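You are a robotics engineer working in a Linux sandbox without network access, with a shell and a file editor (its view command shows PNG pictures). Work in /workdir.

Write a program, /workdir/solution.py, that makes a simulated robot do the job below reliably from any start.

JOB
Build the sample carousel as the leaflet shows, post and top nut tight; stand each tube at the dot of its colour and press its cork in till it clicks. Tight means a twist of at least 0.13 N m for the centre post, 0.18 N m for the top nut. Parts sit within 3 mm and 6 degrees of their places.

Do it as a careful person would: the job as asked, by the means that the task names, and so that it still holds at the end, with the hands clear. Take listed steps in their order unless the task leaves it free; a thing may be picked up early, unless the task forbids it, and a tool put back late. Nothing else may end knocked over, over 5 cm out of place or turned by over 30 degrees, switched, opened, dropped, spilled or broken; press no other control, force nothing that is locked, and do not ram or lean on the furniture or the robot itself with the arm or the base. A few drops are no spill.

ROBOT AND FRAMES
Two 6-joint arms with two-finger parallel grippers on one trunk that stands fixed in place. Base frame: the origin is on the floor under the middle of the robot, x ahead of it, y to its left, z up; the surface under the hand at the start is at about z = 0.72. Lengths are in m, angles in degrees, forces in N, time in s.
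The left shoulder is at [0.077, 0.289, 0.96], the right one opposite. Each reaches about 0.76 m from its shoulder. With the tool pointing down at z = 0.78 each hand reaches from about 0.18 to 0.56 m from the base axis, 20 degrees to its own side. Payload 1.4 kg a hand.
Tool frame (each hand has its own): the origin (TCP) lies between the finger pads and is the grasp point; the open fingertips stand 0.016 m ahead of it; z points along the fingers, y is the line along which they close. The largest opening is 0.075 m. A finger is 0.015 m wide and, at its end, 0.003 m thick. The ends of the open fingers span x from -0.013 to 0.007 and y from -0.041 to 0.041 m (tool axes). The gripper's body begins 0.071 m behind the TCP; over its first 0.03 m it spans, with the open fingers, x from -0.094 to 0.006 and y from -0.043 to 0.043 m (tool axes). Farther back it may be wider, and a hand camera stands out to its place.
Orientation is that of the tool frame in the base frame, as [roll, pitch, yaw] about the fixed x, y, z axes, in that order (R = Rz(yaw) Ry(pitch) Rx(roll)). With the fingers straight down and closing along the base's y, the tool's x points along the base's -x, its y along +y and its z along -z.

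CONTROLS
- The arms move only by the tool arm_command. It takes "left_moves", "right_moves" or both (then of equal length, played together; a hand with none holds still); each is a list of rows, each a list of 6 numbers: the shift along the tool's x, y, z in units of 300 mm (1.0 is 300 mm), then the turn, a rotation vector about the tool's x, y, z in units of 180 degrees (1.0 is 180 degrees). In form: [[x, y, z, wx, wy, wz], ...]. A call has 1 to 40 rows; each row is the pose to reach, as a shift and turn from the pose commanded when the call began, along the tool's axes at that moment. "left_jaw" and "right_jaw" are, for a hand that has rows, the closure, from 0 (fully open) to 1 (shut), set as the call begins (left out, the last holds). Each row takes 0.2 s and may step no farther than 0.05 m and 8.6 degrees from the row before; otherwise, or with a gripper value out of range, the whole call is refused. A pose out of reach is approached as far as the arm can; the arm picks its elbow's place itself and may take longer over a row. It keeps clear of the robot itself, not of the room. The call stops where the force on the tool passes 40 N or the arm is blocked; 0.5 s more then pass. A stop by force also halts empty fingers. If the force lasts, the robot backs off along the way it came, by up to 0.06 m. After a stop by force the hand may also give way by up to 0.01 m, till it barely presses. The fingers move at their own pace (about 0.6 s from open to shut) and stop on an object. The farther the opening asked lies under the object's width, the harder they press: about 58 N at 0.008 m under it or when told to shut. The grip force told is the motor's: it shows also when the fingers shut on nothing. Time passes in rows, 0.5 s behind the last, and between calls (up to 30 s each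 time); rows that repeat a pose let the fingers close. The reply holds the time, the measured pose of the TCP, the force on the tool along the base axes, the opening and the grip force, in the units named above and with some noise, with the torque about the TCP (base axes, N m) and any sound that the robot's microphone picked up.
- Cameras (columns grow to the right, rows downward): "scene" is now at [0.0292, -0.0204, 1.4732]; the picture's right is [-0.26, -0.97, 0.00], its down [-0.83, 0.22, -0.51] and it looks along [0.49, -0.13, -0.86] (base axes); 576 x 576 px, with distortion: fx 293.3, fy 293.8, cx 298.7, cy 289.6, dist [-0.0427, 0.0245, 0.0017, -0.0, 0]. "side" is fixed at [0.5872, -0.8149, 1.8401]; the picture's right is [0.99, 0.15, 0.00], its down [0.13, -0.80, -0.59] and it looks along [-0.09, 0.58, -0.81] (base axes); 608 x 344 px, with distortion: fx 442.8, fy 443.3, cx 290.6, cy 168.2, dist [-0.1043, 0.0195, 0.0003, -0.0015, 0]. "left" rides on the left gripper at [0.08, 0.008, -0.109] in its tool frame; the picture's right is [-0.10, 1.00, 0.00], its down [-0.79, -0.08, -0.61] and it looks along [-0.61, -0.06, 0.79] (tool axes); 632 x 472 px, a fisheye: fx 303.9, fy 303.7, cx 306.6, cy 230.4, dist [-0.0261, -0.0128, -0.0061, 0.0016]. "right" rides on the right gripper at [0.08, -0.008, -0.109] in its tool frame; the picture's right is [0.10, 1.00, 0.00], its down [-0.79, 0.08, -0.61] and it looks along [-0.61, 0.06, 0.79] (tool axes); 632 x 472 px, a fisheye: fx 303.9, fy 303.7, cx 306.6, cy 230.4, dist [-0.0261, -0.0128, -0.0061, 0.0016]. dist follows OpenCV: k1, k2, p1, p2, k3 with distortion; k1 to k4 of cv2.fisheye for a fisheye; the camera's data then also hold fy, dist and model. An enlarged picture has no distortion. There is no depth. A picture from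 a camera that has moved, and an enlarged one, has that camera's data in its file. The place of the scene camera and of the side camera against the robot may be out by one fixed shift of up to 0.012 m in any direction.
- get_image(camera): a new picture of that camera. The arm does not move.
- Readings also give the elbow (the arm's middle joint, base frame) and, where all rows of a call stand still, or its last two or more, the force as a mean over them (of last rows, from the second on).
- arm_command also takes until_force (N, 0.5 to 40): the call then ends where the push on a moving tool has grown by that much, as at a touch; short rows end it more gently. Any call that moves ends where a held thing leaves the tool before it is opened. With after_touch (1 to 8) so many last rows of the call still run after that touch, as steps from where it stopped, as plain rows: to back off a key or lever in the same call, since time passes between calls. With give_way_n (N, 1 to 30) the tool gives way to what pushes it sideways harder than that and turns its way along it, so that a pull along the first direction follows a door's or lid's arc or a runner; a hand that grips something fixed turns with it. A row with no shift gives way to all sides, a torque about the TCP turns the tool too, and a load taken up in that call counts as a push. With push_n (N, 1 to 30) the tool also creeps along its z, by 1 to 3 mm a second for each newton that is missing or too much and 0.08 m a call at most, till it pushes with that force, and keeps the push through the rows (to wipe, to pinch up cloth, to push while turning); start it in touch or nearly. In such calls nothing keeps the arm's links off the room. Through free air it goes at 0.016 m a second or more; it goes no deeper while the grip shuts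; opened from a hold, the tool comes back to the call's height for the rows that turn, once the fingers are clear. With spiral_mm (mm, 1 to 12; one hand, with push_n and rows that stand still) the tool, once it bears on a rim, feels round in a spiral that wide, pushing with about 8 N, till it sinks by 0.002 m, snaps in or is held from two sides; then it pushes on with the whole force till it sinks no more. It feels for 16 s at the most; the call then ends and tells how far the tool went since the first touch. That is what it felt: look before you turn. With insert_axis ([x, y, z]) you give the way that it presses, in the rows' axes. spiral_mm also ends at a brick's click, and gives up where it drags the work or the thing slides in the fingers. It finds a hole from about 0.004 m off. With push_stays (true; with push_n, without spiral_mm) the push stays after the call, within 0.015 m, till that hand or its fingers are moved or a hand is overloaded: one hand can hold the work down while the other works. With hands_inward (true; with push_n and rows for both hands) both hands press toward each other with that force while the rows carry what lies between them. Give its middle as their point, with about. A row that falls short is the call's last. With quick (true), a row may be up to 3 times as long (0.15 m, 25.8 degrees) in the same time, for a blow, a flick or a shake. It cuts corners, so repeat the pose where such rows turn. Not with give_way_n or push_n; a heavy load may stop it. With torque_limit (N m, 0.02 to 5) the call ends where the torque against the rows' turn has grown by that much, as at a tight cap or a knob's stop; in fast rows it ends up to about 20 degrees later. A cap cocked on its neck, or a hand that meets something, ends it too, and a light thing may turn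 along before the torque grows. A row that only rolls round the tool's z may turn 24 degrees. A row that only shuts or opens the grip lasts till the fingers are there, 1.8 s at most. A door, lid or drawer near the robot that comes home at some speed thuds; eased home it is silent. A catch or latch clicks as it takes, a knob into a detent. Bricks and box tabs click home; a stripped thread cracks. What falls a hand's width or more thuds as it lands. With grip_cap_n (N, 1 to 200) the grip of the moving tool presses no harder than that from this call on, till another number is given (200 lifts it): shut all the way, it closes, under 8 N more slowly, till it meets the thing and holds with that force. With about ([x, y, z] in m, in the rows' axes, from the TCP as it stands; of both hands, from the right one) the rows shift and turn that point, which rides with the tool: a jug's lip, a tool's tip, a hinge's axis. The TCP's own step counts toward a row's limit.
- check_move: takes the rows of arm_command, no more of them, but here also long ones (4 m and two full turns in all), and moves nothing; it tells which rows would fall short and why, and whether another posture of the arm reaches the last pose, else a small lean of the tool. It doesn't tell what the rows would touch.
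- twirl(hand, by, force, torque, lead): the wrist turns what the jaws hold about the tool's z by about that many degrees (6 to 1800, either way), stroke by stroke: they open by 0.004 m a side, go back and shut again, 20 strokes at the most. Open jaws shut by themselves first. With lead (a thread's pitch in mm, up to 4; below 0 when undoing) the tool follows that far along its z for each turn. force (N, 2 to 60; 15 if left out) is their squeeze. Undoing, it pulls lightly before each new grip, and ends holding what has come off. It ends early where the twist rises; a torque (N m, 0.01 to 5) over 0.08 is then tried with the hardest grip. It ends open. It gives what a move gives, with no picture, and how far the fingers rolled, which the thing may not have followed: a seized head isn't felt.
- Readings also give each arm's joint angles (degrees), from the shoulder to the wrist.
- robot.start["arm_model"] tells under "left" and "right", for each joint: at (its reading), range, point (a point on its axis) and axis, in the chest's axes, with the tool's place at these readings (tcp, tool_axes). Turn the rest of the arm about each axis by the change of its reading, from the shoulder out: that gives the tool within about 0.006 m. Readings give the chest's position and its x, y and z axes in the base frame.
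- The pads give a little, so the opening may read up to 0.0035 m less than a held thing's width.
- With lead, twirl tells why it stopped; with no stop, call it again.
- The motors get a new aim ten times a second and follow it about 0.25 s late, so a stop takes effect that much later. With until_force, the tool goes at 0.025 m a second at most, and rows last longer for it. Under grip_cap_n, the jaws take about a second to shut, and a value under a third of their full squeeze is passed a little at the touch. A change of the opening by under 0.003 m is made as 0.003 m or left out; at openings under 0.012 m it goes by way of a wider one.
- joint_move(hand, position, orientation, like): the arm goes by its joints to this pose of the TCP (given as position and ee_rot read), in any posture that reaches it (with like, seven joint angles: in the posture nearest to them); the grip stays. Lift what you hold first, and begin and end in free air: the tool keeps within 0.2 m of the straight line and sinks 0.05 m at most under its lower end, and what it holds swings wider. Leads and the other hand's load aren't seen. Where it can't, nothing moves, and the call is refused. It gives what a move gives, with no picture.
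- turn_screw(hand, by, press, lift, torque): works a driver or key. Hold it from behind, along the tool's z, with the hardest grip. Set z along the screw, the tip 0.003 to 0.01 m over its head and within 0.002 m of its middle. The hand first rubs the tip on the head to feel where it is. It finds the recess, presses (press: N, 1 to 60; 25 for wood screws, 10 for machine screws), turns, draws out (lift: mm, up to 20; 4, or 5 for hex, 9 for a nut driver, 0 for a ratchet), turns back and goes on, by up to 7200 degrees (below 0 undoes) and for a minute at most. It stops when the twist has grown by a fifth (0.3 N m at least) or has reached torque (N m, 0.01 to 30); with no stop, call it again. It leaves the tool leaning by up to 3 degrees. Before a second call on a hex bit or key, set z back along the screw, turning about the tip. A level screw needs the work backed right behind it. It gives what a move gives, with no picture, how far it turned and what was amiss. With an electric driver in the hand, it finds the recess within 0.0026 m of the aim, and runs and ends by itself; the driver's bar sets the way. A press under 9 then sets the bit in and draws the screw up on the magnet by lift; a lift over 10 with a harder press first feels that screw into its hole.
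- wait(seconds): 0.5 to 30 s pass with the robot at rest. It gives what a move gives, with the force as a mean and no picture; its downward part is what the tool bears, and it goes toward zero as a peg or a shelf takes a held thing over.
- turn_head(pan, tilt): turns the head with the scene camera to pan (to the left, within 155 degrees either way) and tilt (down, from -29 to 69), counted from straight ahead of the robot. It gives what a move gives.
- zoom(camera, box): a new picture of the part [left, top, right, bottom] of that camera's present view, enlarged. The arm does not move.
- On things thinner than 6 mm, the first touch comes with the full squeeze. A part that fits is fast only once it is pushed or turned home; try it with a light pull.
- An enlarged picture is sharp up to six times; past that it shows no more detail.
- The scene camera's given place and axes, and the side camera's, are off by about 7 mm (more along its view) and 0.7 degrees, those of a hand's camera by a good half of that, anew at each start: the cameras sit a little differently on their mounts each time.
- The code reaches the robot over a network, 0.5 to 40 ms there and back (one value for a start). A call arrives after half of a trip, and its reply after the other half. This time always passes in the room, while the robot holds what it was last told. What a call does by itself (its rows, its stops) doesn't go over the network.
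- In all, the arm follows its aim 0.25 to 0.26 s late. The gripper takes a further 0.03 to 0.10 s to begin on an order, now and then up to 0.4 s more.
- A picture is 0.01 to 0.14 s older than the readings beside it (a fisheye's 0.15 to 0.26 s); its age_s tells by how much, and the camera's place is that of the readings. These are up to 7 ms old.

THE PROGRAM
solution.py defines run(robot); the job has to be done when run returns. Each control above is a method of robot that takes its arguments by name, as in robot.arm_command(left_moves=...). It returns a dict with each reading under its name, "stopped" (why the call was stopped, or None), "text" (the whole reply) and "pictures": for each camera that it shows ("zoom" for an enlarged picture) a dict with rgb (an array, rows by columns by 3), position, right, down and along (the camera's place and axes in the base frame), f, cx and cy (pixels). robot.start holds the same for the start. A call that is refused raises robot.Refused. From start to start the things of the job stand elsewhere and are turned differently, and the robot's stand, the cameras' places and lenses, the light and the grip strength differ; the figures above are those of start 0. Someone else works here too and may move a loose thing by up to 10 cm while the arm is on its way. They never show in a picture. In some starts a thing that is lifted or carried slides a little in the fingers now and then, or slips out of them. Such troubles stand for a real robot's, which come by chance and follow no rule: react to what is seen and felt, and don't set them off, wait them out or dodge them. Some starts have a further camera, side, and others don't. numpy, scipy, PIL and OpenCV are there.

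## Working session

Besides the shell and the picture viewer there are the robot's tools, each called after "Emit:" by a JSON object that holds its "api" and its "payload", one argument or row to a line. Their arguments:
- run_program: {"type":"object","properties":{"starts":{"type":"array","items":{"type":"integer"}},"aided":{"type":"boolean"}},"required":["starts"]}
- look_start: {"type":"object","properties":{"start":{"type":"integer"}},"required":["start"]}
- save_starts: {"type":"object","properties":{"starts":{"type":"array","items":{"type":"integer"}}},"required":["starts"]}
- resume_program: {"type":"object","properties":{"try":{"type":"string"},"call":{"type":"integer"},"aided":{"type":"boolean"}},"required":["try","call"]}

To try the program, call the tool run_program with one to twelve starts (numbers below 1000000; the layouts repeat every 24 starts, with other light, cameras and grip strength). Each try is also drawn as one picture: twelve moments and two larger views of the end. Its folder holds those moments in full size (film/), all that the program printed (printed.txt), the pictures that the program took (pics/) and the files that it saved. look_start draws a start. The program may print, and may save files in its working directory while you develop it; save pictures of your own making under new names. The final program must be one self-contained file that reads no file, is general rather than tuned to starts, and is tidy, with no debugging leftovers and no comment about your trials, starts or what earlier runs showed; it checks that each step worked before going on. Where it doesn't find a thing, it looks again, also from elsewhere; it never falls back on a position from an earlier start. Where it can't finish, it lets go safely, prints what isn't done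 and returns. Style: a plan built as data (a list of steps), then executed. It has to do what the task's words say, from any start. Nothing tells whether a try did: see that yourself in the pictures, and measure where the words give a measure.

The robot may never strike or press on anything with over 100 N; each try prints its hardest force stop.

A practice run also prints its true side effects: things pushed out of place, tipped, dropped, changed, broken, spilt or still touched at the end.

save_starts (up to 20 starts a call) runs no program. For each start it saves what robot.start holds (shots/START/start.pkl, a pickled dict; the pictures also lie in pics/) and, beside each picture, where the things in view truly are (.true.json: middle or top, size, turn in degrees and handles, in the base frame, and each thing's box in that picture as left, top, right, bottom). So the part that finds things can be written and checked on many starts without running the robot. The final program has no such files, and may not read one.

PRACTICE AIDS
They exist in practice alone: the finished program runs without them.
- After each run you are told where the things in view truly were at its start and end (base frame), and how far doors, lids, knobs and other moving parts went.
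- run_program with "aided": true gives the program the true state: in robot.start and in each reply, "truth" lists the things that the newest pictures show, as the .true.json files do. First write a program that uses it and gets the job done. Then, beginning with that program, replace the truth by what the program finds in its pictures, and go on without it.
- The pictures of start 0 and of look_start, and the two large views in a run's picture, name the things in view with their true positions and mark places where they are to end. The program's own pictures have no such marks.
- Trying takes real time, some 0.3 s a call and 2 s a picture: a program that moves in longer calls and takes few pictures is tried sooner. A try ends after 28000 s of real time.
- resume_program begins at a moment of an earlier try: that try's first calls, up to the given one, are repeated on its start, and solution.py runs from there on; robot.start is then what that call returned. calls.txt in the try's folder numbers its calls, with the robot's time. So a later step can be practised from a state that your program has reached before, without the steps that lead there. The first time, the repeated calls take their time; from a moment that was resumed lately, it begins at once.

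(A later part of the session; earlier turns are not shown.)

```bash
cd /workdir; cp -r src src_bak14; cat src/00_head.py src/10_geometry.py src/15_view.py src/20_arm.py
```

```text
"""Builds the sample carousel: post, disc, top nut, seven tubes, seven corks."""

import copy
import itertools
import math
from contextlib import suppress
from dataclasses import dataclass, replace
from functools import lru_cache, partial

import cv2
import numpy as np
from scipy.spatial.transform import Rotation


# ---------------------------------------------------------------------------
# Geometry
# ---------------------------------------------------------------------------

UP = np.array([0.0, 0.0, 1.0])


def unit(v):
    v = np.asarray(v, float)
    return v / np.maximum(np.linalg.norm(v, axis=-1, keepdims=True), 1e-12)


def length(v):
    return float(np.linalg.norm(v))


def wrap(angle, period=360.0):
    return (angle + period / 2) % period - period / 2


def heading(v):
    return math.degrees(math.atan2(v[1], v[0]))


def toward(azimuth):
    return np.array([math.cos(math.radians(azimuth)), math.sin(math.radians(azimuth)), 0.0])


def rotation(vector):
    return cv2.Rodrigues(np.asarray(vector, float))[0]


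def rotvec(R):
    return Rotation.from_matrix(R).as_rotvec()


def about(axis, degrees):
    return rotation(np.asarray(axis, float) * math.radians(degrees))


def frame(R=None, p=None):
    T = np.eye(4)
    if R is not None:
        T[:3, :3] = R
    if p is not None:
        T[:3, 3] = p
    return T


def inverse(T):
    return frame(T[:3, :3].T, -T[:3, :3].T @ T[:3, 3])


def carry(T, points):
    return np.asarray(points, float) @ T[:3, :3].T + T[:3, 3]


def shifted(T, offset):
    return frame(T[:3, :3], T[:3, 3] + offset)


def turned(T, R, pivot):
    """The pose T after a turn R about the point pivot."""
    return frame(R @ T[:3, :3], pivot + R @ (T[:3, 3] - pivot))


def nudge(twist):
    return frame(rotation(twist[3:]), twist[:3])


def twist_of(T):
    return np.r_[T[:3, 3], rotvec(T[:3, :3])]


def skew(v):
    return np.array([[0, -v[2], v[1]], [v[2], 0, -v[0]], [-v[1], v[0], 0.0]])


def adjoint(T):
    R = T[:3, :3]
    return np.block([[R, skew(T[:3, 3]) @ R], [np.zeros((3, 3)), R]])


def aligning(a, b):
    """The smallest turn that takes direction a to direction b."""
    axis = np.cross(a, b)
    return rotation(unit(axis) * math.atan2(length(axis), a @ b))


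def gap(A, B):
    """Distance in metres and angle in degrees between two poses."""
    twist = twist_of(inverse(A) @ B)
    return length(twist[:3]), math.degrees(length(twist[3:]))


def tool_axes(azimuth, lean, roll=0.0):
    """Fingers down, closing level, then leaned so that their tips point toward azimuth."""
    return about(UP, azimuth) @ about([0, 1, 0], -lean) @ np.diag([-1.0, 1, -1]) @ about(UP, roll)


def ring(radius, z=0.0, count=24, centre=(0, 0, 0)):
    a = np.arange(count) * 2 * np.pi / count
    return np.c_[radius * np.cos(a), radius * np.sin(a), np.full(count, z)] + centre


def best_of(options, enough):
    """The best of the (mark, thing) options, or the first whose mark is enough."""
    best = (-math.inf, None)
    for option in options:
        best = max(best, option, key=lambda either: either[0])
        if best[0] >= enough:
            break
    return best


def straight(A, B, step=0.035, turn=7.0):
    """Poses along the straight way from A to B, without A."""
    distance, angle = gap(A, B)
    count = max(1, math.ceil(max(distance / step, angle / turn)))
    spin = rotvec(A[:3, :3].T @ B[:3, :3])
    return [frame(A[:3, :3] @ rotation(spin * s), A[:3, 3] + (B[:3, 3] - A[:3, 3]) * s)
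            for s in np.arange(1, count + 1) / count]


# ---------------------------------------------------------------------------
# Pictures
# ---------------------------------------------------------------------------

class View:
    """A picture with its lens. `told` is the camera pose that came with it, `camera` the best estimate."""

    def __init__(self, picture, source):
        self.source = source
        self.rgb = np.ascontiguousarray(picture["rgb"], np.uint8)
        self.size = np.array(self.rgb.shape[1::-1])
        self.focal = np.array([picture["f"], picture.get("fy", picture["f"])], float)
        self.centre = np.array([picture["cx"], picture["cy"]], float)
        self.model = picture.get("model")
        self.dist = np.array(picture.get("dist", np.zeros(5)), float)
        axes = np.c_[picture["right"], picture["down"], picture["along"]]
        self.told = frame(Rotation.from_matrix(axes).as_matrix(), picture["position"])
        self.camera = self.told
        self.read = self.tool = self.opening = self.blind = None
        self.smoothed, self.edge_fields = {}, {}

    def pixels(self, points):
        """Pixels of points given in the camera's frame."""
        k = self.dist
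        xy = points[..., :2] / np.maximum(points[..., 2:], 1e-6)
        if self.model == "fisheye":
            off_axis = np.linalg.norm(points[..., :2], axis=-1, keepdims=True) + 1e-12
            angle = np.minimum(np.arctan2(off_axis, points[..., 2:]), 1.3)
            xy = points[..., :2] / off_axis * angle * np.polyval([k[3], k[2], k[1], k[0], 1], angle ** 2)
        elif self.model:
            xy = xy * np.polyval([k[4], k[1], k[0], 1], np.minimum((xy ** 2).sum(-1, keepdims=True), 4))
        return xy * self.focal + self.centre

    def project(self, points):
        return self.pixels(carry(inverse(self.camera), points))

    def rays(self, pixels):
        """Unit directions, in the camera's frame, through the pixels."""
        xy = ((np.asarray(pixels, float) - self.centre) / self.focal).reshape(-1, 1, 2)
        if self.model == "fisheye":
            xy = cv2.fisheye.undistortPoints(xy, np.eye(3), self.dist)
        elif self.model:
            xy = cv2.undistortPoints(xy, np.eye(3), self.dist)
        return unit(np.c_[xy.reshape(-1, 2), np.ones(len(xy))])

    def shows(self, pixels, border=0):
        inside = ((pixels >= border) & (pixels <= self.size - 1 - border)).all(-1)
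        if self.blind is not None:
            inside &= sample(self.blind, pixels) < 0.5
        return inside

    def box_around(self, points):
        """A square box in the picture around points given in the camera's frame."""
        pixels = np.clip(self.pixels(points), 0, self.size)
        low, high = pixels.min(0), pixels.max(0)
        half = np.clip((high - low).max() / 2, 55, self.size.min() / 2)
        middle = np.clip((low + high) / 2, half, self.size - half)
        return [int(round(v)) for v in np.r_[middle - half, middle + half]]

    def smooth(self, sigma=1.0):
        if sigma not in self.smoothed:
            self.smoothed[sigma] = cv2.GaussianBlur(self.rgb.astype(np.float32), (0, 0), sigma)
        return self.smoothed[sigma]

    def edges(self, sigma):
        """Per pixel, the doubled angle of the edge's normal, as a vector that is short where the edge is faint."""
        if sigma not in self.edge_fields:
            image = self.smooth(sigma)
            gx, gy = (cv2.Sobel(image, cv2.CV_32F, *order, scale=1 / 8) for order in ((1, 0), (0, 1)))
            xx, yy, xy = (gx * gx).sum(2), (gy * gy).sum(2), (gx * gy).sum(2)
            self.edge_fields[sigma] = np.dstack([xx - yy, 2 * xy]) / (xx + yy + (3 / sigma) ** 2)[..., None]
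        return self.edge_fields[sigma]


def sample(image, pixels):
    """Interpolated values of an image at an array of pixels of any shape."""
    flat = np.clip(np.reshape(pixels, (-1, 2)), -9, 9999).astype(np.float32)
    grid = np.resize(flat, (len(flat) // 1024 + 1, 1024, 2))
    values = cv2.remap(image, grid[..., 0], grid[..., 1], cv2.INTER_LINEAR, borderMode=cv2.BORDER_REPLICATE)
    return values.reshape(-1, *image.shape[2:])[:len(flat)].reshape(pixels.shape[:-1] + image.shape[2:])


def hue_saturation(rgb):
    hsv = cv2.cvtColor(np.asarray(rgb, np.float32).reshape(-1, 1, 3), cv2.COLOR_RGB2HSV).reshape(np.shape(rgb))
    return hsv[..., 0], hsv[..., 1]


def peaks(score, radius, floor):
    """Row and column of the local maxima of a map, best first."""
    score = np.asarray(score, np.float32)
    disc = cv2.getStructuringElement(cv2.MORPH_ELLIPSE, (2 * radius + 1, 2 * radius + 1))
    cells = np.argwhere((score >= cv2.dilate(score, disc)) & (score > floor))
    found = []
    for cell in cells[np.argsort(-score[tuple(cells.T)])]:
        if all(length(cell - other) > radius for other in found):
            found.append(cell)
    return np.array(found, int).reshape(-1, 2)


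# ---------------------------------------------------------------------------
# One arm: kinematics, its calibration, motion
# ---------------------------------------------------------------------------

SHOULDER_OUT, SHOULDER_UP, UPPER_ARM = 0.02, 0.0409, 0.264
FOREARM = np.array([0.245, 0.0, 0.06])
WRIST_LINK, ROLL_LINK = 0.074, 0.0353
FLANGE = frame([[0, 0, 1], [0, 1, 0], [-1, 0, 0]], [0.131, 0, -0.044])
JOINT_AXES = np.eye(3)[[2, 1, 1, 1, 2, 0]]
JOINT_TURNS = np.array([skew(axis) for axis in JOINT_AXES])
JOINT_STIFFNESS = np.array([80, 80, 80, 10, 10, 10])
ELBOW_STRAIGHT = math.degrees(math.atan2(FOREARM[2], FOREARM[0]))
ELBOW_LEAST = 31  # any straighter, and the aim of the sagging arm is out of reach
FULL_OPENING = 0.075
MAX_ROWS = 40


class Trouble(Exception):
    """A step did not go as planned."""


class Stopped(Trouble):
    """The robot ended a move early."""


class Unseen(Trouble):
    """A picture does not show a thing where it was expected."""

    def __init__(self, thing):
        super().__init__(f"the {thing.kind} is not seen where it should be")
        self.thing = thing


class Hand:
    """An arm with its gripper and camera.

    Poses are true poses of the fingers in the room, unless they are called `read`:
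    those are what the motors report. The links' `flaws` and the camera's place `eye` convert between the two.
    """

    def __init__(self, robot, side):
        start = robot.start
        model = start["arm_model"][side]
        self.robot, self.side = robot, side
        self.sign = 1 if side == "left" else -1
        self.senses = np.array([-self.sign, 1, 1, 1, self.sign, -self.sign])
        self.root = np.add(start["chest position"], model["point"][0])
        self.bones = np.array([frame(p=p) for p in (self.root, [SHOULDER_OUT, 0, SHOULDER_UP], [0, 0, UPPER_ARM], FOREARM,
                                                    [WRIST_LINK, 0, 0], [ROLL_LINK, 0, 0])] + [FLANGE])
        self.limits = np.delete(np.array(model["range"], float), 2, axis=0)
        self.limits[2, 0] = ELBOW_LEAST
        self.reply = start
        self.lens = View(start["pictures"][side], side)
        self.mount = inverse(self.read) @ self.lens.told
        self.eye = self.mount.copy()
        self.flaws = np.eye(4)
        self.aim, self.still = self.read, True
        self.load = self.load_pose = None
        self.clicked, self.goal, self.snags = False, self.read, []

    # Kinematics

    def links(self, joints, flaws=np.eye(4)):
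        """Frames of the six links and of the tool."""
        angles = np.radians((joints - [0, 0, 90, 0, 90, 0]) * self.senses)[:, None, None]
        steps = self.bones.copy()
        steps[:6, :3, :3] += np.sin(angles) * JOINT_TURNS + (1 - np.cos(angles)) * JOINT_TURNS @ JOINT_TURNS
        return list(itertools.accumulate(steps @ flaws, np.matmul))

    def joints(self, read):
        """Joint angles for a read pose; beyond reach the elbow comes out past straight."""
        R = read[:3, :3]
        wrist = read[:3, 3] - (FLANGE[0, 3] + ROLL_LINK) * R[:, 2] + FLANGE[2, 3] * R[:, 0] - self.root
        swing = math.atan2(wrist[1], wrist[0])
        R = rotation([0, 0, -swing]) @ R
        side = math.asin(min(1.0, max(-1.0, R[1, 2])))
        pitch = math.atan2(-R[2, 2], R[0, 2])
        out = math.hypot(wrist[0], wrist[1]) - SHOULDER_OUT - WRIST_LINK * math.cos(pitch)
        up = wrist[2] - SHOULDER_UP + WRIST_LINK * math.sin(pitch)
        span, fore = math.hypot(out, up), length(FOREARM)
        cosine = (UPPER_ARM ** 2 + span ** 2 - fore ** 2) / (2 * UPPER_ARM * span)
        upper = math.pi / 2 - math.atan2(up, out) - math.acos(min(1.0, cosine))
        lower = math.radians(ELBOW_STRAIGHT) - math.atan2(up - UPPER_ARM * math.cos(upper),
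                                                          out - UPPER_ARM * math.sin(upper))
        rest = (rotation([0, pitch, 0]) @ rotation([0, 0, side])).T @ R
        joints = np.degrees([-self.sign * swing, upper, lower - upper + math.pi / 2, pitch - lower,
                             math.pi / 2 + self.sign * side, -self.sign * math.atan2(rest[2, 1], rest[1, 1])])
        joints[2] -= 100 * max(0.0, span - UPPER_ARM - fore)
        joints[3] = wrap(joints[3])
        return joints

    def distortion(self, read):
        """The true tool frame, seen from the read one."""
        joints = self.joints(read)
        return inverse(self.links(joints)[-1]) @ self.links(joints, self.flaws)[-1] @ self.mount @ inverse(self.eye)

    def to_read(self, pose, rounds=2):
        read = pose
        for _ in range(rounds):
            read = pose @ inverse(self.distortion(read))
        return read

    def posture(self, pose):
        return self.joints(self.to_read(pose, 1))

    def pressing(self, read, push):
        """The aim beyond a read pose at which the soft joints press straight down with push newtons."""
        joints = self.joints(read)
        links = self.links(joints)
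        levers = np.array([np.cross(T[:3, :3] @ axis, links[-1][:3, 3] - T[:3, 3]) for T, axis in zip(links, JOINT_AXES)])
        bends = np.degrees(-push * levers[:, 2] * self.senses / JOINT_STIFFNESS)
        return read @ inverse(links[-1]) @ self.links(joints + bends)[-1]

    def slack(self, joints):
        """Degrees to the nearest joint limit; the elbow's count half, as its last ones add no reach."""
        room = np.minimum(joints - self.limits[:, 0], self.limits[:, 1] - joints)
        room[2] /= 2
        return float(room.min())

    def bearing(self, point):
        return heading(point - self.root)

    def snagged(self, pose):
        """From 0 up, how much a pose is like the goals on the way to which something went wrong."""
        return sum(math.exp(-(length((pose - snag)[:2, 3]) / 0.05) ** 2 - np.square(pose - snag)[:3, :3].sum() / 0.09)
                   for snag in self.snags)

    # Readings

    @property
    def read(self):
        R = Rotation.from_euler("xyz", self.reply[self.side + "_ee_rot"], degrees=True).as_matrix()
        return frame(R, self.reply[self.side + "_position"])

    @property
    def pose(self):
        return self.read @ self.distortion(self.read)

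    @property
    def opening(self):
        return self.reply[self.side + "_width"]

    @property
    def holds(self):
        return self.load is not None and self.opening > self.load.grip.width / 2

    @property
    def torque(self):
        return np.array(self.reply[self.side + "_torque"])

    # Motion

    def take(self, reply):
        """Notes a reply. After a stop the robot aims at where the tool is."""
        self.reply = reply
        self.clicked |= any(sound in str(reply.get("heard")) for sound in ("snap", "click"))
        if reply["stopped"]:
            self.anchor()
            raise Stopped(f"the {self.side} hand: {reply['stopped']}")

    def play(self, aims, opening=None, **options):
        """Runs on from the last aim through further ones."""
        if opening is not None:
            options[self.side + "_jaw"] = float(np.clip(1 - opening / FULL_OPENING, 0, 1))
        self.still = False
        for first in range(0, len(aims), MAX_ROWS):
            batch = aims[first:first + MAX_ROWS]
            rows = [twist_of(inverse(self.aim) @ T) / np.repeat([0.3, np.pi], 3) for T in batch]
            self.aim = batch[-1]
            self.take(self.robot.arm_command(**{self.side + "_moves": np.round(rows, 6).tolist()}, **options))

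    def anchor(self):
        """In free air: counts the aim from where the tool is, which cancels the arm's sag."""
        self.aim = self.read

    def follow(self, poses, push=0.0, step=0.01, turn=7.0, **options):
        """Moves straight through the poses, pressing down with push newtons."""
        self.goal = poses[-1]
        stops = [self.aim] + [self.pressing(self.to_read(pose), push) for pose in poses]
        self.play([T for A, B in zip(stops, stops[1:]) for T in straight(A, B, step, turn)], **options)

    def slide(self, pose, step=0.01):
        """A straight move that starts in free air."""
        self.anchor()
        self.follow([pose], step=step)

    def rise(self, height):
        """Straight up by a height, or as far as the arm reaches."""
        poses = [shifted(self.pose, z * UP) for z in np.linspace(0, height, 12)]
        reached = [pose for pose in poses if self.slack(self.posture(pose)) > 2]
        for _ in range(3 if reached else 0):
            self.slide(reached[-1])
            if self.pose[2, 3] > reached[-1][2, 3] - 0.008:
                break

    def settle(self, pose, tolerance=0.0008, tries=3):
        """Small corrections until friction lets the arm rest at the pose."""
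        for _ in range(tries):
            distance, angle = gap(self.pose, pose)
            if distance < tolerance and angle < tolerance * 1000:
                break
            self.slide(pose)

    def jaws(self, opening, **options):
        self.play([self.aim] * 3, opening, **options)

    def pause(self, seconds=0.5):
        self.take(self.robot.wait(seconds=seconds))

    def come_to_rest(self):
        """Pictures are older than their readings, so the arm has to have stood still for a while."""
        for _ in range(6):
            if self.still:
                break
            before = self.read
            self.pause()
            self.still = gap(before, self.read)[0] < 0.0015

    # Pictures

    def look(self, points=None):
        """A picture of the hand's camera, enlarged on the given points of the room if there are any."""
        self.come_to_rest()
        if points is None:
            picture = self.robot.get_image(camera=self.side)["pictures"][self.side]
        else:
            box = self.lens.box_around(carry(inverse(self.pose @ self.eye), points))
            picture = self.robot.zoom(camera=self.side, box=box)["pictures"]["zoom"]
        view = View(picture, self.side)
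        view.read, view.opening = view.told @ inverse(self.mount), self.opening
        self.locate(view)
        return view

    def locate(self, view):
        view.tool = view.read @ self.distortion(view.read)
        view.camera = view.tool @ self.eye
```

```bash
cd /workdir; cat src/25_shapes.py src/30_calibration.py
```

```text
# ---------------------------------------------------------------------------
# The parts, and fitting their outlines to pictures
# ---------------------------------------------------------------------------

TABLE = 0.72
BASE_TOP, DOT_CIRCLE, POCKET_CIRCLE = 0.02, 0.079, 0.052
HUES = {"green": 125, "yellow": 48, "red": 0, "purple": 275, "orange": 25, "blue": 220, "pink": 335}
COLOURS = list(HUES)


@dataclass(frozen=True)
class Shape:
    """A turned part: (radius, height) along its outside from the foot up, and flat rings (x, y, z, radius)."""

    profile: tuple
    rings: tuple = ()
    clear_above: float = 1.0
    holes: tuple = ()

    @property
    def height(self):
        return self.profile[-1][1]

    @property
    def radius(self):
        return max(r for r, _ in self.profile)

    @property
    def least_share(self):
        """The agreement with a picture from which on the part counts as seen; the edges of glass are faint."""
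        return 0.25 if self.clear_above > self.height else 0.2

    def drums(self):
        """(radius, foot, top) of the cylinders that lie within the part."""
        return [(min(r0, r1), z0, z1) for (r0, z0), (r1, z1) in zip(self.profile, self.profile[1:]) if z1 > z0]

    def hull(self, pose, margin=0.0):
        r = self.radius + margin
        return carry(pose, np.r_[ring(r, -margin, 12), ring(r, self.height + margin, 12)])

    def outline(self, eye, spacing=0.002):
        """Points on the edges as seen from eye, and the directions of these edges."""
        points, directions = [], []
        for x, y, z, r in [(0, 0, z, r) for r, z in self.profile] + list(self.rings + self.holes):
            circle = ring(1.0, 0, int(np.clip(2 * np.pi * r / spacing, 12, 60)))
            points.append(r * circle + [x, y, z])
            directions.append(np.cross(UP, circle))
        for (r0, z0), (r1, z1) in zip(self.profile, self.profile[1:]):
            if z1 - z0 < 2 * spacing:
                continue
            cosine = (r0 + (r1 - r0) * (eye[2] - z0) / (z1 - z0)) / max(length(eye[:2]), 1e-6)
            steps = np.linspace(0, 1, int((z1 - z0) / spacing) + 2)[1:-1, None]
            for side in (-1, 1) if abs(cosine) < 1 else ():
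                out = toward(heading(eye) + side * math.degrees(math.acos(cosine)))
                foot, top = r0 * out + z0 * UP, r1 * out + z1 * UP
                points.append(foot + steps * (top - foot))
                directions.append(np.tile(unit(top - foot), (len(steps), 1)))
        return np.concatenate(points), np.concatenate(directions)

    def hides(self, pose, points, eye, swell=-0.0002):
        """Which points of the room the part, standing at pose, hides from eye."""
        start = carry(inverse(pose), points)
        way = carry(inverse(pose), eye) - start
        way[np.abs(way[:, 2]) < 1e-9, 2] = 1e-9
        nearest = -(start[:, :2] * way[:, :2]).sum(1) / ((way[:, :2] ** 2).sum(1) + 1e-12)
        hidden = np.zeros(len(start), bool)
        for radius, foot, top in self.drums():
            levels = np.array([[foot + 1e-5], [min(top, self.clear_above) - 1e-5]])
            ends = np.sort((levels - start[:, 2]) / way[:, 2], axis=0).clip(0, 1)
            closest = start[:, :2] + nearest.clip(*ends)[:, None] * way[:, :2]
            hits = (ends[1] > ends[0]) & (np.linalg.norm(closest, axis=1) < radius + swell)
            for x, y, _, bore in self.holes:
                hits &= np.linalg.norm(start[:, :2] + ends[..., None] * way[:, :2] - [x, y], axis=2).max(0) > bore - swell
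            hidden |= hits
        return hidden


@dataclass
class Stack:
    """Parts that are fixed to each other, as pairs of shape and pose."""

    parts: list

    def outline(self, eye):
        outlines = [(T, *shape.outline(carry(inverse(T), eye))) for shape, T in self.parts]
        return (np.concatenate([carry(T, points) for T, points, _ in outlines]),
                np.concatenate([directions @ T[:3, :3].T for T, _, directions in outlines]))

    def hides(self, pose, points, eye):
        return np.any([shape.hides(pose @ T, points, eye) for shape, T in self.parts], axis=0)


def seven(circle, z, radius):
    return tuple((*point, radius) for point in ring(circle, z, 7))


def millimetres(*pairs):
    return tuple((radius / 1000, height / 1000) for radius, height in pairs)


BASE = Shape(millimetres((89.7, 0), (89.7, 20)),
             seven(DOT_CIRCLE, BASE_TOP, 0.0085) + seven(POCKET_CIRCLE, BASE_TOP, 0.0132))
POST = Shape(millimetres((10.95, 0), (10.95, 50), (2.9, 50), (2.9, 75.45), (2, 77)))
DISC = Shape(millimetres((71.7, 0), (71.7, 6), (10.4, 6), (10.4, 18)),
             ((0, 0, 0.018, 0.0034),), holes=seven(POCKET_CIRCLE, 0.006, 0.01365))
NUT = Shape(millimetres((10, 0), (10, 12), (15, 17), (15, 30), (12, 34)))
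TUBE = Shape(millimetres((12.5, 0), (12.7, 24.8), (12.7, 61.7), (12.5, 95)), ((0, 0, 0.0788, 0.0107),), 0.0788)
CORK = Shape(millimetres((9.2, 0), (10.3, 2.7), (10.3, 12), (15, 12), (15, 24.5), (13.5, 26)))
FINISHED_CAROUSEL = Shape(millimetres((72, 0), (72, 123)))

FINGER_LENGTH = np.array([-110, -52, -36, -20, -9, 0, 8, 14, 16]) / 1000
FINGER_BACK = np.array([-94, -94, -50, -30.7, -23.4, -17.6, -10.4, -4.9, -3]) / 1000
FINGER_THICKNESS = np.array([26, 26, 17.9, 11.1, 7.1, 5.8, 4.2, 3.2, 2.8]) / 1000
FINGER_FRONT, BODY_FRONT = 0.005, -0.056


@dataclass
class Fingers:
    """The fingers' outline in the tool's frame, as the hand's own camera sees it."""

    opening: float

    def outline(self, eye):
        outer = np.c_[np.full(6, FINGER_FRONT), FINGER_THICKNESS[2:-1], FINGER_LENGTH[2:-1]]
        inner = np.c_[FINGER_BACK[3:-1], np.zeros(5), FINGER_LENGTH[3:-1]]
        tip = np.array([[FINGER_FRONT, 0.0022, 0.015], [FINGER_FRONT, 0.0003, 0.015]])
        lines = [(line + [0, self.opening / 2, 0]) * [1, side, 1] for line in (outer, inner, tip) for side in (-1, 1)]
        pieces = [piece for line in lines for piece in zip(line, line[1:])]
        return (np.concatenate([np.linspace(a, b, 8)[1:-1] for a, b in pieces]),
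                np.repeat([unit(b - a) for a, b in pieces], 6, axis=0))

    def hides(self, pose, points, eye):
        return np.zeros(len(points), bool)


def gripper_hides(view, points, margin=0.002):
    """Which points of the room lie behind the fingers or the body of the hand that took the view."""
    eye = (inverse(view.tool) @ view.camera)[:3, 3]
    rays = unit(carry(inverse(view.tool), points) - eye)
    depths = np.arange(0.07, 0.19, 0.003)
    x, y, z = (eye + rays[:, None] * depths[:, None]).T
    before = depths[:, None] < np.linalg.norm(points - view.camera[:3, 3], axis=1) - margin
    aside = np.abs(y) - view.opening / 2
    finger = (aside > -margin / 2) & (aside < np.interp(z, FINGER_LENGTH, FINGER_THICKNESS) + margin)
    within = (x < FINGER_FRONT + margin) & (x > np.interp(z, FINGER_LENGTH, FINGER_BACK) - margin)
    return (before & within & (z < FINGER_LENGTH[-1] + margin) & (finger | (z < BODY_FRONT))).any(0)


def doubled(normals):
    x, y = normals[..., 0], normals[..., 1]
    return np.stack([x * x - y * y, 2 * x * y], -1)


def seen_outline(shape, pose, view, others=()):
    """The outline points that the view shows: in the part's frame, as pixels, and their normals there."""
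    eye = view.camera[:3, 3]
    local, directions = shape.outline(carry(inverse(pose), eye))
    points = carry(pose, local)
    pixels = view.project(points)
    along = view.project(carry(pose, local + 1e-4 * directions)) - pixels
    keep = view.shows(pixels, 4) & ~shape.hides(pose, points, eye)
    for other in others:
        keep &= ~other.shape.hides(other.pose, points, eye, 0.0008)
    if view.tool is not None:
        keep &= ~gripper_hides(view, points)
    return local[keep], pixels[keep], unit(along[keep, ::-1] * [1, -1])


def pixels_per_metre(view, point):
    return view.focal[0] / length(point - view.camera[:3, 3])


def search(shape, pose, views, radius, others=(), across=UP):
    """The pose, shifted across a direction by up to radius, whose outline meets the most edges; and how well."""
    step = max(0.0008, radius / 20)
    shifts = np.mgrid[-radius:radius + 1e-6:step, -radius:radius + 1e-6:step, 0:1].reshape(3, -1).T
    shifts = shifts @ aligning(UP, unit(across)).T
    total, count = -0.05 * np.linalg.norm(shifts, axis=1) / radius, 0.2
    for view in views:
        local, _, normals = seen_outline(shape, pose, view, others)
        if len(local) >= 15:
            edges = view.edges(max(1, round(0.6 * step * pixels_per_metre(view, pose[:3, 3]))))
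            moved = view.project(carry(pose, local) + shifts[:, None])
            total, count = total + (sample(edges, moved) * doubled(normals)).sum(2).mean(1), count + 1
    return shifted(pose, shifts[total.argmax()]), total.max() / count


def nearest_edges(image, pixels, normals, reach):
    """How far along each normal the best edge within reach lies, and how steep it is."""
    steps = np.arange(-reach - 1.5, reach + 1.6, 0.5)
    profiles = sample(image, pixels[:, None] + steps[:, None] * normals[:, None])
    slopes = np.linalg.norm(profiles[:, 2:] - profiles[:, :-2], axis=2)
    before, at, after = slopes[:, :-2], slopes[:, 1:-1], slopes[:, 2:]
    crests = np.sqrt(at) * (at >= np.maximum(before, after)) * np.exp(-(steps[2:-2] / reach) ** 2)
    best = np.arange(len(pixels)), crests.argmax(1)
    fine = (before[best] - after[best]) / np.minimum(2 * (before[best] - 2 * at[best] + after[best]), -1e-6)
    return steps[2:-2][best[1]] + 0.5 * fine.clip(-1, 1), at[best] * (crests[best] > 0)


def on_edges(shape, pose, view, others):
    """For each outline point that the view shows, how well it lies along an edge (up to 1), and its normal."""
    _, pixels, normals = seen_outline(shape, pose, view, others)
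    edges = view.edges(max(1, round(0.0003 * pixels_per_metre(view, pose[:3, 3]))))
    return (sample(edges, pixels) * doubled(normals)).sum(1), normals


def agreement(shape, pose, views, others=()):
    """How much of the outline lies along edges, counted for the direction in which the least of it does."""
    shares = []
    for marks, normals in (on_edges(shape, pose, view, others) for view in views):
        if len(marks) >= 15:
            weights = (normals @ ring(1.0, 0, 24)[:12, :2].T) ** 4
            shares.append((marks @ weights / (weights.sum(0) + 1)).min())
    return float(np.mean(shares)) if shares else 0.0


def fit(shape, pose, views, doubt, others=(), reaches=(0.002, 0.0012, 0.0007, 0.0005), prior=None):
    """Moves the pose until the outline lies on the views' edges; also tells its agreement with them.

    doubt is how far off the prior, or else the pose, may be: three shifts and three turns in the part's axes.
    """
    first = pose if prior is None else prior
    for reach in np.repeat(reaches, 2):
        stiffness = np.diag(1 / np.square(doubt))
        pull = stiffness @ twist_of(inverse(pose) @ first)
        for view in views:
            local, pixels, normals = seen_outline(shape, pose, view, others)
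            if len(local) < 15:
                continue
            scale = pixels_per_metre(view, pose[:3, 3])
            image = view.smooth(max(1.0, round(0.00025 * scale, 0)))
            offsets, steepness = nearest_edges(image, pixels, normals, max(reach * scale, 1.5))
            effect = np.stack([((view.project(carry(pose @ nudge(e), local)) - pixels) * normals).sum(1)
                               for e in 1e-5 * np.eye(6)], 1) / 1e-5
            clear = np.clip(steepness - 1, 0, 2) / 2
            weights = clear / (1 + (2.5 * offsets / (reach * scale)) ** 2) * 30 / len(local) / (0.0002 * scale) ** 2
            stiffness += effect.T @ (effect * weights[:, None])
            pull += effect.T @ (offsets * weights)
        pose = pose @ nudge(np.linalg.solve(stiffness, pull))
    return pose, agreement(shape, pose, views, others)


def sight(shape, guesses, view, radius, doubt, others=()):
    """Pose and agreement of a part that lies within radius of one of the guesses; doubt(pose) is as for fit.

    The first guess is the likeliest, and wins where another agrees only a little better.
    """
    across = view.camera[:3, 3] - guesses[0][:3, 3]
    found = [(*search(shape, guess, [view], radius, others, across), guess) for guess in guesses]
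    fits = [fit(shape, pose, [view], doubt(guess), others, prior=guess)
            for pose, _, guess in found[:1] + sorted(found[1:], key=lambda result: -result[1])[:3]]
    best = max(fits, key=lambda result: result[1])
    return best if best[1] > fits[0][1] + 0.04 else fits[0]


def right_way_round(shape, pose, middle, view, doubt, others):
    """Of a lying part's two directions, the one for which the view shows more edges and lacks fewer."""
    other_way = sight(shape, [turned(pose, about(UP, 180), carry(pose, middle * UP))], view, 0.005, doubt, others)[0]
    return max(pose, other_way, key=lambda either: (on_edges(shape, either, view, others)[0] - 0.35).sum())


# ---------------------------------------------------------------------------
# Calibration: the base's dots show where each hand's camera truly is
# ---------------------------------------------------------------------------

class Plan:
    """A level grid over the table, onto which pictures are laid."""

    def __init__(self, low, high, cell):
        self.low, self.cell = np.array(low, float), cell
        self.xy = np.moveaxis(np.mgrid[low[0]:high[0]:cell, low[1]:high[1]:cell], 0, -1)

    def points(self, z):
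        return np.dstack([self.xy, np.full(self.xy.shape[:2], z)])

    def picture(self, view, z):
        """The view as if all that it shows lay at height z, and the cells that it covers."""
        pixels = view.project(self.points(z)).astype(np.float32)
        return sample(view.smooth(0.6), pixels), view.shows(pixels, 3)

    def place(self, cell, z):
        return np.r_[self.low + np.multiply(cell, self.cell), z]


def dot_candidates(view, z):
    """Places and hues of the coloured spots of about a dot's size."""
    plan = Plan((0.1, -0.5), (0.85, 0.5), 0.0015)
    image, covered = plan.picture(view, z)
    inner, outer = (cv2.GaussianBlur(image, (0, 0), size / plan.cell) for size in (0.004, 0.008))
    contrast = (inner - outer).max(2) / (outer.mean(2) + 20)
    hue, saturation = hue_saturation(inner)
    cells = peaks(contrast * covered * (saturation > 0.15), 7, 0.05)[:150]
    return np.array([plan.place(cell, z) for cell in cells]).reshape(-1, 3), hue[tuple(cells.T)]


def spot_base(view):
    """A rough pose of the base from its ring of coloured dots, or None."""
    spots, hues = dot_candidates(view, TABLE + BASE_TOP)
    dots = ring(DOT_CIRCLE, BASE_TOP, 7)
    places, pattern = spots[:, 0] + 1j * spots[:, 1], dots[:, 0] + 1j * dots[:, 1]
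    off_hue = np.abs(wrap(hues - np.array(list(HUES.values()))[:, None]))
    best_score, best = 3.2, None
    for (k, i), (m, j) in itertools.combinations(np.argwhere(off_hue < 22), 2):
        if (m - k) % 7 not in (2, 3, 4, 5):
            continue
        scale = (places[j] - places[i]) / (pattern[m] - pattern[k])
        if abs(abs(scale) - 1) < 0.15:
            expected = places[i] + scale * (pattern - pattern[k])
            match = 1 - (np.abs(expected[:, None] - places) / 0.014) ** 2 - (off_hue / 35) ** 2
            if match.max(1).clip(0).sum() > best_score:
                best_score, best = match.max(1).clip(0).sum(), match
    if best is None or (best.max(1) > 0).sum() < 5:
        return None
    found = best.max(1) > 0
    rays = carry(inverse(view.camera), spots[best.argmax(1)[found]])
    _, turns, shifts, _ = cv2.solvePnPGeneric(dots[found], rays[:, :2] / rays[:, 2:], np.eye(3), None,
                                              flags=cv2.SOLVEPNP_IPPE)
    poses = [view.camera @ frame(rotation(turn.ravel()), shift.ravel()) for turn, shift in zip(turns, shifts)]
    return max(poses, key=lambda pose: pose[2, 2])


def sight_base(view):
    """The base's pose in the camera's frame, or None."""
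    pose = spot_base(view)
    if pose is None:
        return None
    pose, share = fit(BASE, pose, [view], [0.05] * 3 + [0.3] * 3, reaches=(0.004, 0.003, 0.002, 0.001, 0.0005))
    return inverse(view.camera) @ pose if share > 0.45 else None


class Calibration:
    """Small twists of all links of both arms, estimated together with the base's pose."""

    NOISE = np.repeat([0.0007, math.radians(0.1)], 3)
    LINK_DOUBT = np.r_[np.c_[np.full((6, 3), 0.002), np.radians(0.15 + 1.85 * JOINT_AXES)].ravel(),
                       [0.004] * 3, [math.radians(0.5)] * 3]
    DOUBT = np.r_[LINK_DOUBT, LINK_DOUBT, 0.1, 0.1, 1e-4, 1e-4, 1e-4, 0.5]

    def __init__(self, hands, base):
        self.hands, self.sightings = hands, []
        for hand in hands:
            hand.flaws = np.eye(4)
        self.guess = frame(about(UP, heading(base[:3, 0])), [base[0, 3], base[1, 3], TABLE])
        self.state = np.zeros(len(self.DOUBT))
        self.covariance = np.diag(self.DOUBT ** 2)

    @property
    def base(self):
        return self.guess @ nudge(self.state[-6:])

    def effect(self, hand, read):
        """How the unknowns shift the base as seen from a read pose, in units of the noise; and the camera's pose."""
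        links = hand.links(hand.joints(read), hand.flaws)
        first = self.hands.index(hand) * len(self.LINK_DOUBT)
        rows = np.zeros((6, len(self.state)))
        rows[:, first:first + len(self.LINK_DOUBT)] = np.hstack([adjoint(inverse(self.base) @ T) for T in links])
        rows[:, -6:] = -np.eye(6)
        return rows / self.NOISE[:, None], links[-1] @ hand.mount

    def news(self, hand, read):
        """How much a look from a read pose would tell."""
        rows = self.effect(hand, read)[0]
        return np.linalg.slogdet(np.eye(6) + rows @ self.covariance @ rows.T)[1]

    def add(self, hand, read, sighting):
        self.sightings.append((hand, read, sighting))
        for _ in range(4):
            stiffness, pull, misses = np.diag(self.DOUBT ** -2.0), -self.state / self.DOUBT ** 2, []
            for viewer, viewpoint, seen in self.sightings:
                rows, camera = self.effect(viewer, viewpoint)
                miss = twist_of(inverse(camera @ seen) @ self.base) / self.NOISE
                stiffness += rows.T @ rows
                pull += rows.T @ miss
                misses.append(length(miss))
            self.covariance = np.linalg.inv(stiffness)
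            self.state += self.covariance @ pull
            for viewer, twists in zip(self.hands, self.state[:-6].reshape(2, 7, 6)):
                viewer.flaws = np.array([nudge(twist) for twist in twists])
        if max(misses) > 20:
            raise Trouble("the base has moved between two looks")


def locate_fingers(hand, views):
    """Finds where the camera sits on the hand: in the mean of several views only the fingers stay sharp."""
    mean = copy.copy(hand.lens)
    mean.rgb = (255 * np.mean([np.sqrt(view.rgb / 255) for view in views], axis=0)).astype(np.uint8)
    mean.camera, mean.smoothed, mean.edge_fields = hand.mount, {}, {}
    fingers = Fingers(views[0].opening)
    fits = [fit(fingers, search(fingers, frame(p=z * UP), [mean], 0.014)[0], [mean], [0.004] * 3 + [0.006] * 3)
            for z in (-0.006, 0, 0.006)]
    pose, share = max(fits, key=lambda result: result[1])
    if share < 0.2:
        raise Trouble(f"the {hand.side} camera does not show the fingers")
    hand.eye = inverse(pose) @ hand.mount
```

```bash
cd /workdir; cat src/40_world.py
```

```text
# ---------------------------------------------------------------------------
# What stands where, and ways for the hands that touch none of it
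# ---------------------------------------------------------------------------

SHOULDER_PLATE = np.array([[-0.11, -0.425, 0.815], [0.145, 0.425, 0.85]])
BOARDS_BEHIND, BOARDS_TOP = 0.135, 0.995  # the leaflet and a second board lean away behind the base
OVER_ALL = TABLE + 0.16
GRAZE = 0.004  # heights are known so well that this much room above things is counted in addition


@dataclass(eq=False)
class Thing:
    kind: str
    shape: Shape
    pose: np.ndarray
    placed: bool = False
    examined: bool = False
    spare_grip: "Grip" = None

    @property
    def place(self):
        return self.pose[:3, 3]

    @property
    def middle(self):
        return carry(self.pose, self.shape.height / 2 * UP)

    @property
    def bottom(self):
        return self.place[2] - (0.0 if self.upright else self.shape.radius)

    @property
    def grip(self):
        return self.spare_grip or GRIPS[self.shape]

    @property
    def headroom(self):
        """How far over the grip the fingertips are well clear of the part."""
        return self.shape.height - self.grip.height + 0.03

    @property
    def upright(self):
        return self.pose[2, 2] > 0.9

    def balls(self, pose):
        """Spheres (x, y, z, radius) that stand for the part when it is carried or lies."""
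        radius, height = self.shape.radius, self.shape.height
        if radius > height:
            return np.c_[carry(pose, np.r_[ring(radius - 0.003, 0.003, 20), [0.003 * UP]]), np.full(21, 0.003)]
        heights = np.linspace(radius, max(radius, height - radius), 5)
        return np.c_[carry(pose, heights[:, None] * UP), np.full(5, radius)]

    def posts(self):
        """Upright cylinders (x, y, radius, top) that enclose the part where it is."""
        if self.upright:
            return [(*self.place[:2], radius, self.place[2] + top) for radius, _, top in self.shape.drums()]
        return [(x, y, radius + 0.001, z + radius) for x, y, z, radius in self.balls(self.pose)]

    def overlaps(self, other):
        mine, theirs = np.array(self.posts()), np.array(other.posts())
        apart = np.linalg.norm(mine[:, None, :2] - theirs[:, :2], axis=2) - mine[:, 2:3] - theirs[:, 2]
        return ((apart < -0.008) & (theirs[:, 3] > self.bottom + 0.004)).any()


@lru_cache
def gripper_balls(opening):
    """Spheres (x, y, z, radius) in the tool's frame that stand for fingers, body, wrist and camera."""
    balls = [(x, y, -0.085, 0.02) for x in (-0.012, -0.044, -0.076) for y in (-0.028, 0, 0.028)]
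    balls += [(x, y, -0.072, 0.016) for x in (-0.012, -0.044, -0.076) for y in (-0.072, -0.05, 0.05, 0.072)]
    balls += [(-0.044, 0, -0.125, 0.038), (0.087, 0, -0.116, 0.02), (0.055, 0, -0.118, 0.01), (0.03, 0, -0.118, 0.01)]
    for z in (0.0145, 0.007, -0.001, -0.011, -0.024, -0.04, -0.06):
        radius = np.interp(z, FINGER_LENGTH, FINGER_THICKNESS) / 2
        for x in np.linspace(FINGER_FRONT - radius, np.interp(z, FINGER_LENGTH, FINGER_BACK) + radius, 4):
            balls += [(x, side * (opening / 2 + radius), z, radius) for side in (-1, 1)]
    return np.array(balls)


def arm_balls(links, pose, gripper):
    """Spheres that stand for forearm, wrist motors and gripper."""
    elbow, wrist, side, roll = (T[:3, 3] for T in links[2:6])
    centres = np.r_[np.linspace(elbow, wrist, 5)[2:], [side, roll, carry(links[4], 0.07 * UP)]]
    return np.r_[np.c_[centres, [0.042] * 5 + [0.038]], np.c_[carry(pose, gripper[:, :3]), gripper[:, 3]]]


def parking(hand):
    """The read pose in which a hand waits."""
    return frame(tool_axes(-15 * hand.sign, 0), [0.22, hand.sign * 0.26, 0.98])


def route(hand, A, B):
    """Poses from A to B, swinging round the shoulder, eased at both ends; without A."""
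    def coordinates(T):
        bearing = hand.bearing(T[:3, 3])
        R = about(UP, -bearing) @ T[:3, :3] @ tool_axes(0, 0)
        return np.r_[bearing, length((T[:3, 3] - hand.root)[:2]), T[2, 3],
                     Rotation.from_matrix(R).as_euler("ZYX", degrees=True)]

    def between(share):
        bearing, radius, z, *angles = a + share * (b - a)
        R = about(UP, bearing) @ Rotation.from_euler("ZYX", angles, degrees=True).as_matrix() @ tool_axes(0, 0)
        return frame(R, np.r_[(hand.root + radius * toward(bearing))[:2], z])

    if max(gap(A, B)) < 1e-4:
        return []
    a, b = coordinates(A), coordinates(B)
    shares = np.linspace(0, 1, 9)
    coarse = [between(share) for share in shares]
    swings = np.abs(np.diff([hand.joints(pose) for pose in coarse], axis=0)).max(1).clip(0, 30)
    rows = np.cumsum([0] + [max(*np.divide(gap(P, Q), (0.04, 7.5)), swing / 10, 1e-3)
                            for P, Q, swing in zip(coarse, coarse[1:], swings)])
    pace = np.r_[0.5, np.ones(math.ceil(rows[-1]) - 1), 0.5]
    return [between(share) for share in np.interp(np.cumsum(pace) / pace.sum(), rows / rows[-1], shares)]


def overpasses(start, goal):
    """Corners for ways straight up, across and straight down, ever higher."""
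    for height in np.arange(min(start[2, 3], goal[2, 3]), max(start[2, 3], goal[2, 3], 0.96) + 0.03, 0.025):
        yield [shifted(T, max(0.0, height - T[2, 3]) * UP) for T in (start, goal)]


def detours(hand, start, goal):
    """Corners for ways that swerve at random, and at last for those that begin with a return to the parking pose."""
    chance = np.random.default_rng(0)
    for _ in range(200):
        A, B = (shifted(T, chance.uniform([-0.08, -0.08, 0], [0.05, 0.08, 0.15]) * chance.random()) for T in (start, goal))
        across = route(hand, A, B)
        middle = shifted(across[len(across) // 2], chance.uniform([-0.12, -0.1, -0.03], [0.1, 0.1, 0.14]))
        yield [A, turned(middle, about(UP, chance.uniform(-30, 30)), middle[:3, 3]), B]
    yield from overpasses(parking(hand), goal)


class World:
    """The things on the table and the two hands, of which one is parked while the other works."""

    def __init__(self, hands):
        self.hands = hands
        self.parked_balls = {hand: arm_balls(hand.links(hand.joints(parking(hand))), parking(hand),
                                             gripper_balls(FULL_OPENING)) for hand in hands}
        self.things = []
        self.may_lie, self.misses, self.corked = {"post"}, [], set()
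        self.clutter, self.bare = np.zeros((0, 4)), np.zeros((0, 2))
        self.floor, self.first_extent, self.boards = OVER_ALL, None, None
        self.directions = ring(1.0, 0, 8)[:, :2]
        self.extent = 0.6 * self.directions[:, 0] + 0.28 * np.abs(self.directions[:, 1])

    def resting(self, *ignore):
        held = [hand.load for hand in self.hands]
        return [thing for thing in self.things if thing not in ignore and thing not in held]

    def loose(self, kind):
        return [thing for thing in self.things if thing.kind == kind and not thing.placed]

    def get(self, kind):
        for thing in self.things:
            if thing.kind == kind:
                return thing
        raise Trouble(f"the {kind} is not to be seen")

    def miss(self, thing):
        """Notes that a part is not where it was thought to be, or cannot be taken there."""
        thing.placed = thing.examined = False
        self.misses.append((thing.kind, thing.middle))

    def trust(self, thing):
        """How likely a part is at a place: less so where it has been missed before, or far from where the parts began."""
        misses = sum(kind == thing.kind and length(place - thing.middle) < 0.025 for kind, place in self.misses)
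        astray = (self.directions @ thing.middle[:2] - self.first_extent).max() if self.boards else 0.0
        return 0.5 ** (misses + max(0.0, astray) / 0.1)

    def outline(self):
        """How far the parts reach in each direction."""
        posts = np.array([post for thing in self.things for post in thing.posts()])
        return (posts[:, :2] @ self.directions.T + posts[:, 2:3]).max(0) + [0, 0.04] * 4

    def fence(self, table_yaw):
        """Takes the parts' outline, along the table's edges, as the limit beyond which unknown things may stand."""
        if self.boards is None:
            self.directions = (ring(1.0, 0, 8) @ about(UP, table_yaw).T)[:, :2]
            self.first_extent = self.outline()
            base = self.directions @ self.get("base").place[:2]
            behind = np.argmin(self.first_extent - base)
            self.boards = self.directions[behind], base[behind] + BOARDS_BEHIND
        self.extent, self.floor = np.maximum(self.first_extent, self.outline()), TABLE

    def apart(self, balls, ignore=()):
        """Each sphere's distance from the things on the table."""
        posts = np.array([post for thing in self.resting(*ignore) for post in thing.posts()] + list(self.clutter))
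        posts = posts.reshape(-1, 4)
        aside = np.linalg.norm(balls[:, None, :2] - posts[:, :2], axis=2) - posts[:, 2]
        above = balls[:, 2:3] - posts[:, 3] + GRAZE
        distances = np.hypot(aside.clip(0), above.clip(0)) + np.maximum(aside, above).clip(None, 0)
        return distances.min(1, initial=1.0) - balls[:, 3]

    def room(self, balls, ignore=()):
        """Each sphere's distance from the table, the things on it, the boards and the fence."""
        centres, radii = balls[:, :3], balls[:, 3]
        leeway = np.interp(centres[:, 2] - TABLE, [0.02, 0.08, 0.3, 0.34], [0.025, 0.06, 0.06, 0.09])
        shoulders = np.max([self.directions @ hand.root[:2] for hand in self.hands], axis=0)
        limits = np.maximum(self.extent + leeway[:, None], shoulders + 0.08)
        distances = [centres[:, 2] - self.floor + GRAZE, (limits - centres[:, :2] @ self.directions.T).min(1)]
        if self.boards:
            behind, limit = self.boards
            distances.append(np.hypot((limit - centres[:, :2] @ behind).clip(0), (centres[:, 2] - BOARDS_TOP).clip(0)))
        return np.minimum(np.min(distances, axis=0) - radii, self.apart(balls, ignore))

    def own_room(self, hand, balls, links):
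        """The spheres' room from the robot itself, beyond what it insists on. It reckons that by its readings."""
        centres, others = balls[:, :3], self.parked_balls[self.other(hand)]
        shoulder, elbow = links[1][:3, 3], links[2][:3, 3]
        upper_arm = np.r_[np.linspace(hand.root - 0.06 * UP, shoulder, 5), np.linspace(shoulder, elbow, 10)]
        distances = [np.linalg.norm(centres - centres.clip(*SHOULDER_PLATE), axis=1) - 0.018,
                     np.linalg.norm(centres[:, None] - upper_arm, axis=2).min(1) - 0.032,
                     (np.linalg.norm(centres[:, None] - others[:, :3], axis=2) - others[:, 3]).min(1) - 0.027]
        return np.min(distances - balls[:, 3])

    def clearance(self, hand, poses, opening, ignore=(), with_load=False, postures=None, slack=3.0):
        """The least room that the arm has at any of the poses; negative if one leaves its joints too little slack."""
        gripper, all_balls, least = gripper_balls(opening), [], math.inf
        for pose, joints in zip(poses, postures or map(hand.posture, poses)):
            if hand.slack(joints) < slack:
                return -1.0
            balls, links = arm_balls(hand.links(joints, hand.flaws), pose, gripper), hand.links(joints)
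            if with_load and hand.load:
                balls = np.r_[balls, hand.load.balls(pose @ hand.load_pose)]
            as_read = np.c_[carry(links[-1] @ inverse(pose), balls[:, :3]), balls[:, 3]]
            least = min(least, self.own_room(hand, as_read, links))
            all_balls.append(balls)
        return float(min(least, self.room(np.concatenate(all_balls), ignore).min()))

    def other(self, hand):
        return self.hands[self.hands[0] is hand]

    def way(self, hand, goal, opening):
        """Poses that lead to the goal as directly as is well clear of everything; or None."""
        start = hand.pose
        room = partial(self.clearance, hand, opening=opening, with_load=True)

        def no_worse_than(end):
            """A test of the leg next to one end of the way, where room may be short."""
            room_there = partial(room, slack=min(3.0, hand.slack(hand.posture(end)) - 1))
            need = min(0.002, room_there([end]) - 0.002)
            return lambda leg: not leg or room_there(leg) > need

        def ways(all_corners):
            for corners in all_corners:
                if room(corners) > 0:
                    up, *legs, down = (route(hand, A, B) for A, B in zip([start] + corners, corners + [goal]))
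                    across = sum(legs, [])
                    clear = room(corners[:1] + across)
                    if clear > 0 and leaves(up) and arrives(down):
                        yield clear - 0.0001 * len(up + down), up + across + down or [goal]

        if room([goal], slack=0) < -0.01:
            return None
        leaves, arrives = no_worse_than(start), no_worse_than(goal)
        best = best_of(ways(overpasses(start, goal)), 0.014)
        return best_of(itertools.chain([best], ways(detours(hand, start, goal))), 0.006)[1]

    def move(self, hand, goal, opening=None):
        hand.goal = goal
        for _ in range(3):
            poses = self.way(hand, goal, hand.opening if opening is None else opening)
            if poses is None:
                raise Trouble(f"no free way for the {hand.side} hand")
            hand.anchor()
            hand.play([hand.to_read(pose) for pose in poses], opening)
            hand.come_to_rest()
            distance, angle = gap(hand.pose, goal)
            if distance < 0.015 and angle < 4:
                return
        raise Trouble(f"the {hand.side} hand does not get where it should")

    def park(self, hand):
        if gap(hand.read, parking(hand))[0] > 0.02:
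            self.move(hand, parking(hand) @ hand.distortion(parking(hand)))

    def travel(self, hand, goal, opening=None):
        self.park(self.other(hand))
        self.move(hand, goal, opening)


def viewpoint(hand, target, axes, distance, off_axis=12.0):
    """The tool's pose from which its camera sees the target at a distance, off_axis degrees from the fingers' way."""
    sight = axes @ about([0, 1, 0], -off_axis) @ UP
    return frame(axes, target - distance * sight - axes @ hand.eye[:3, 3])
```

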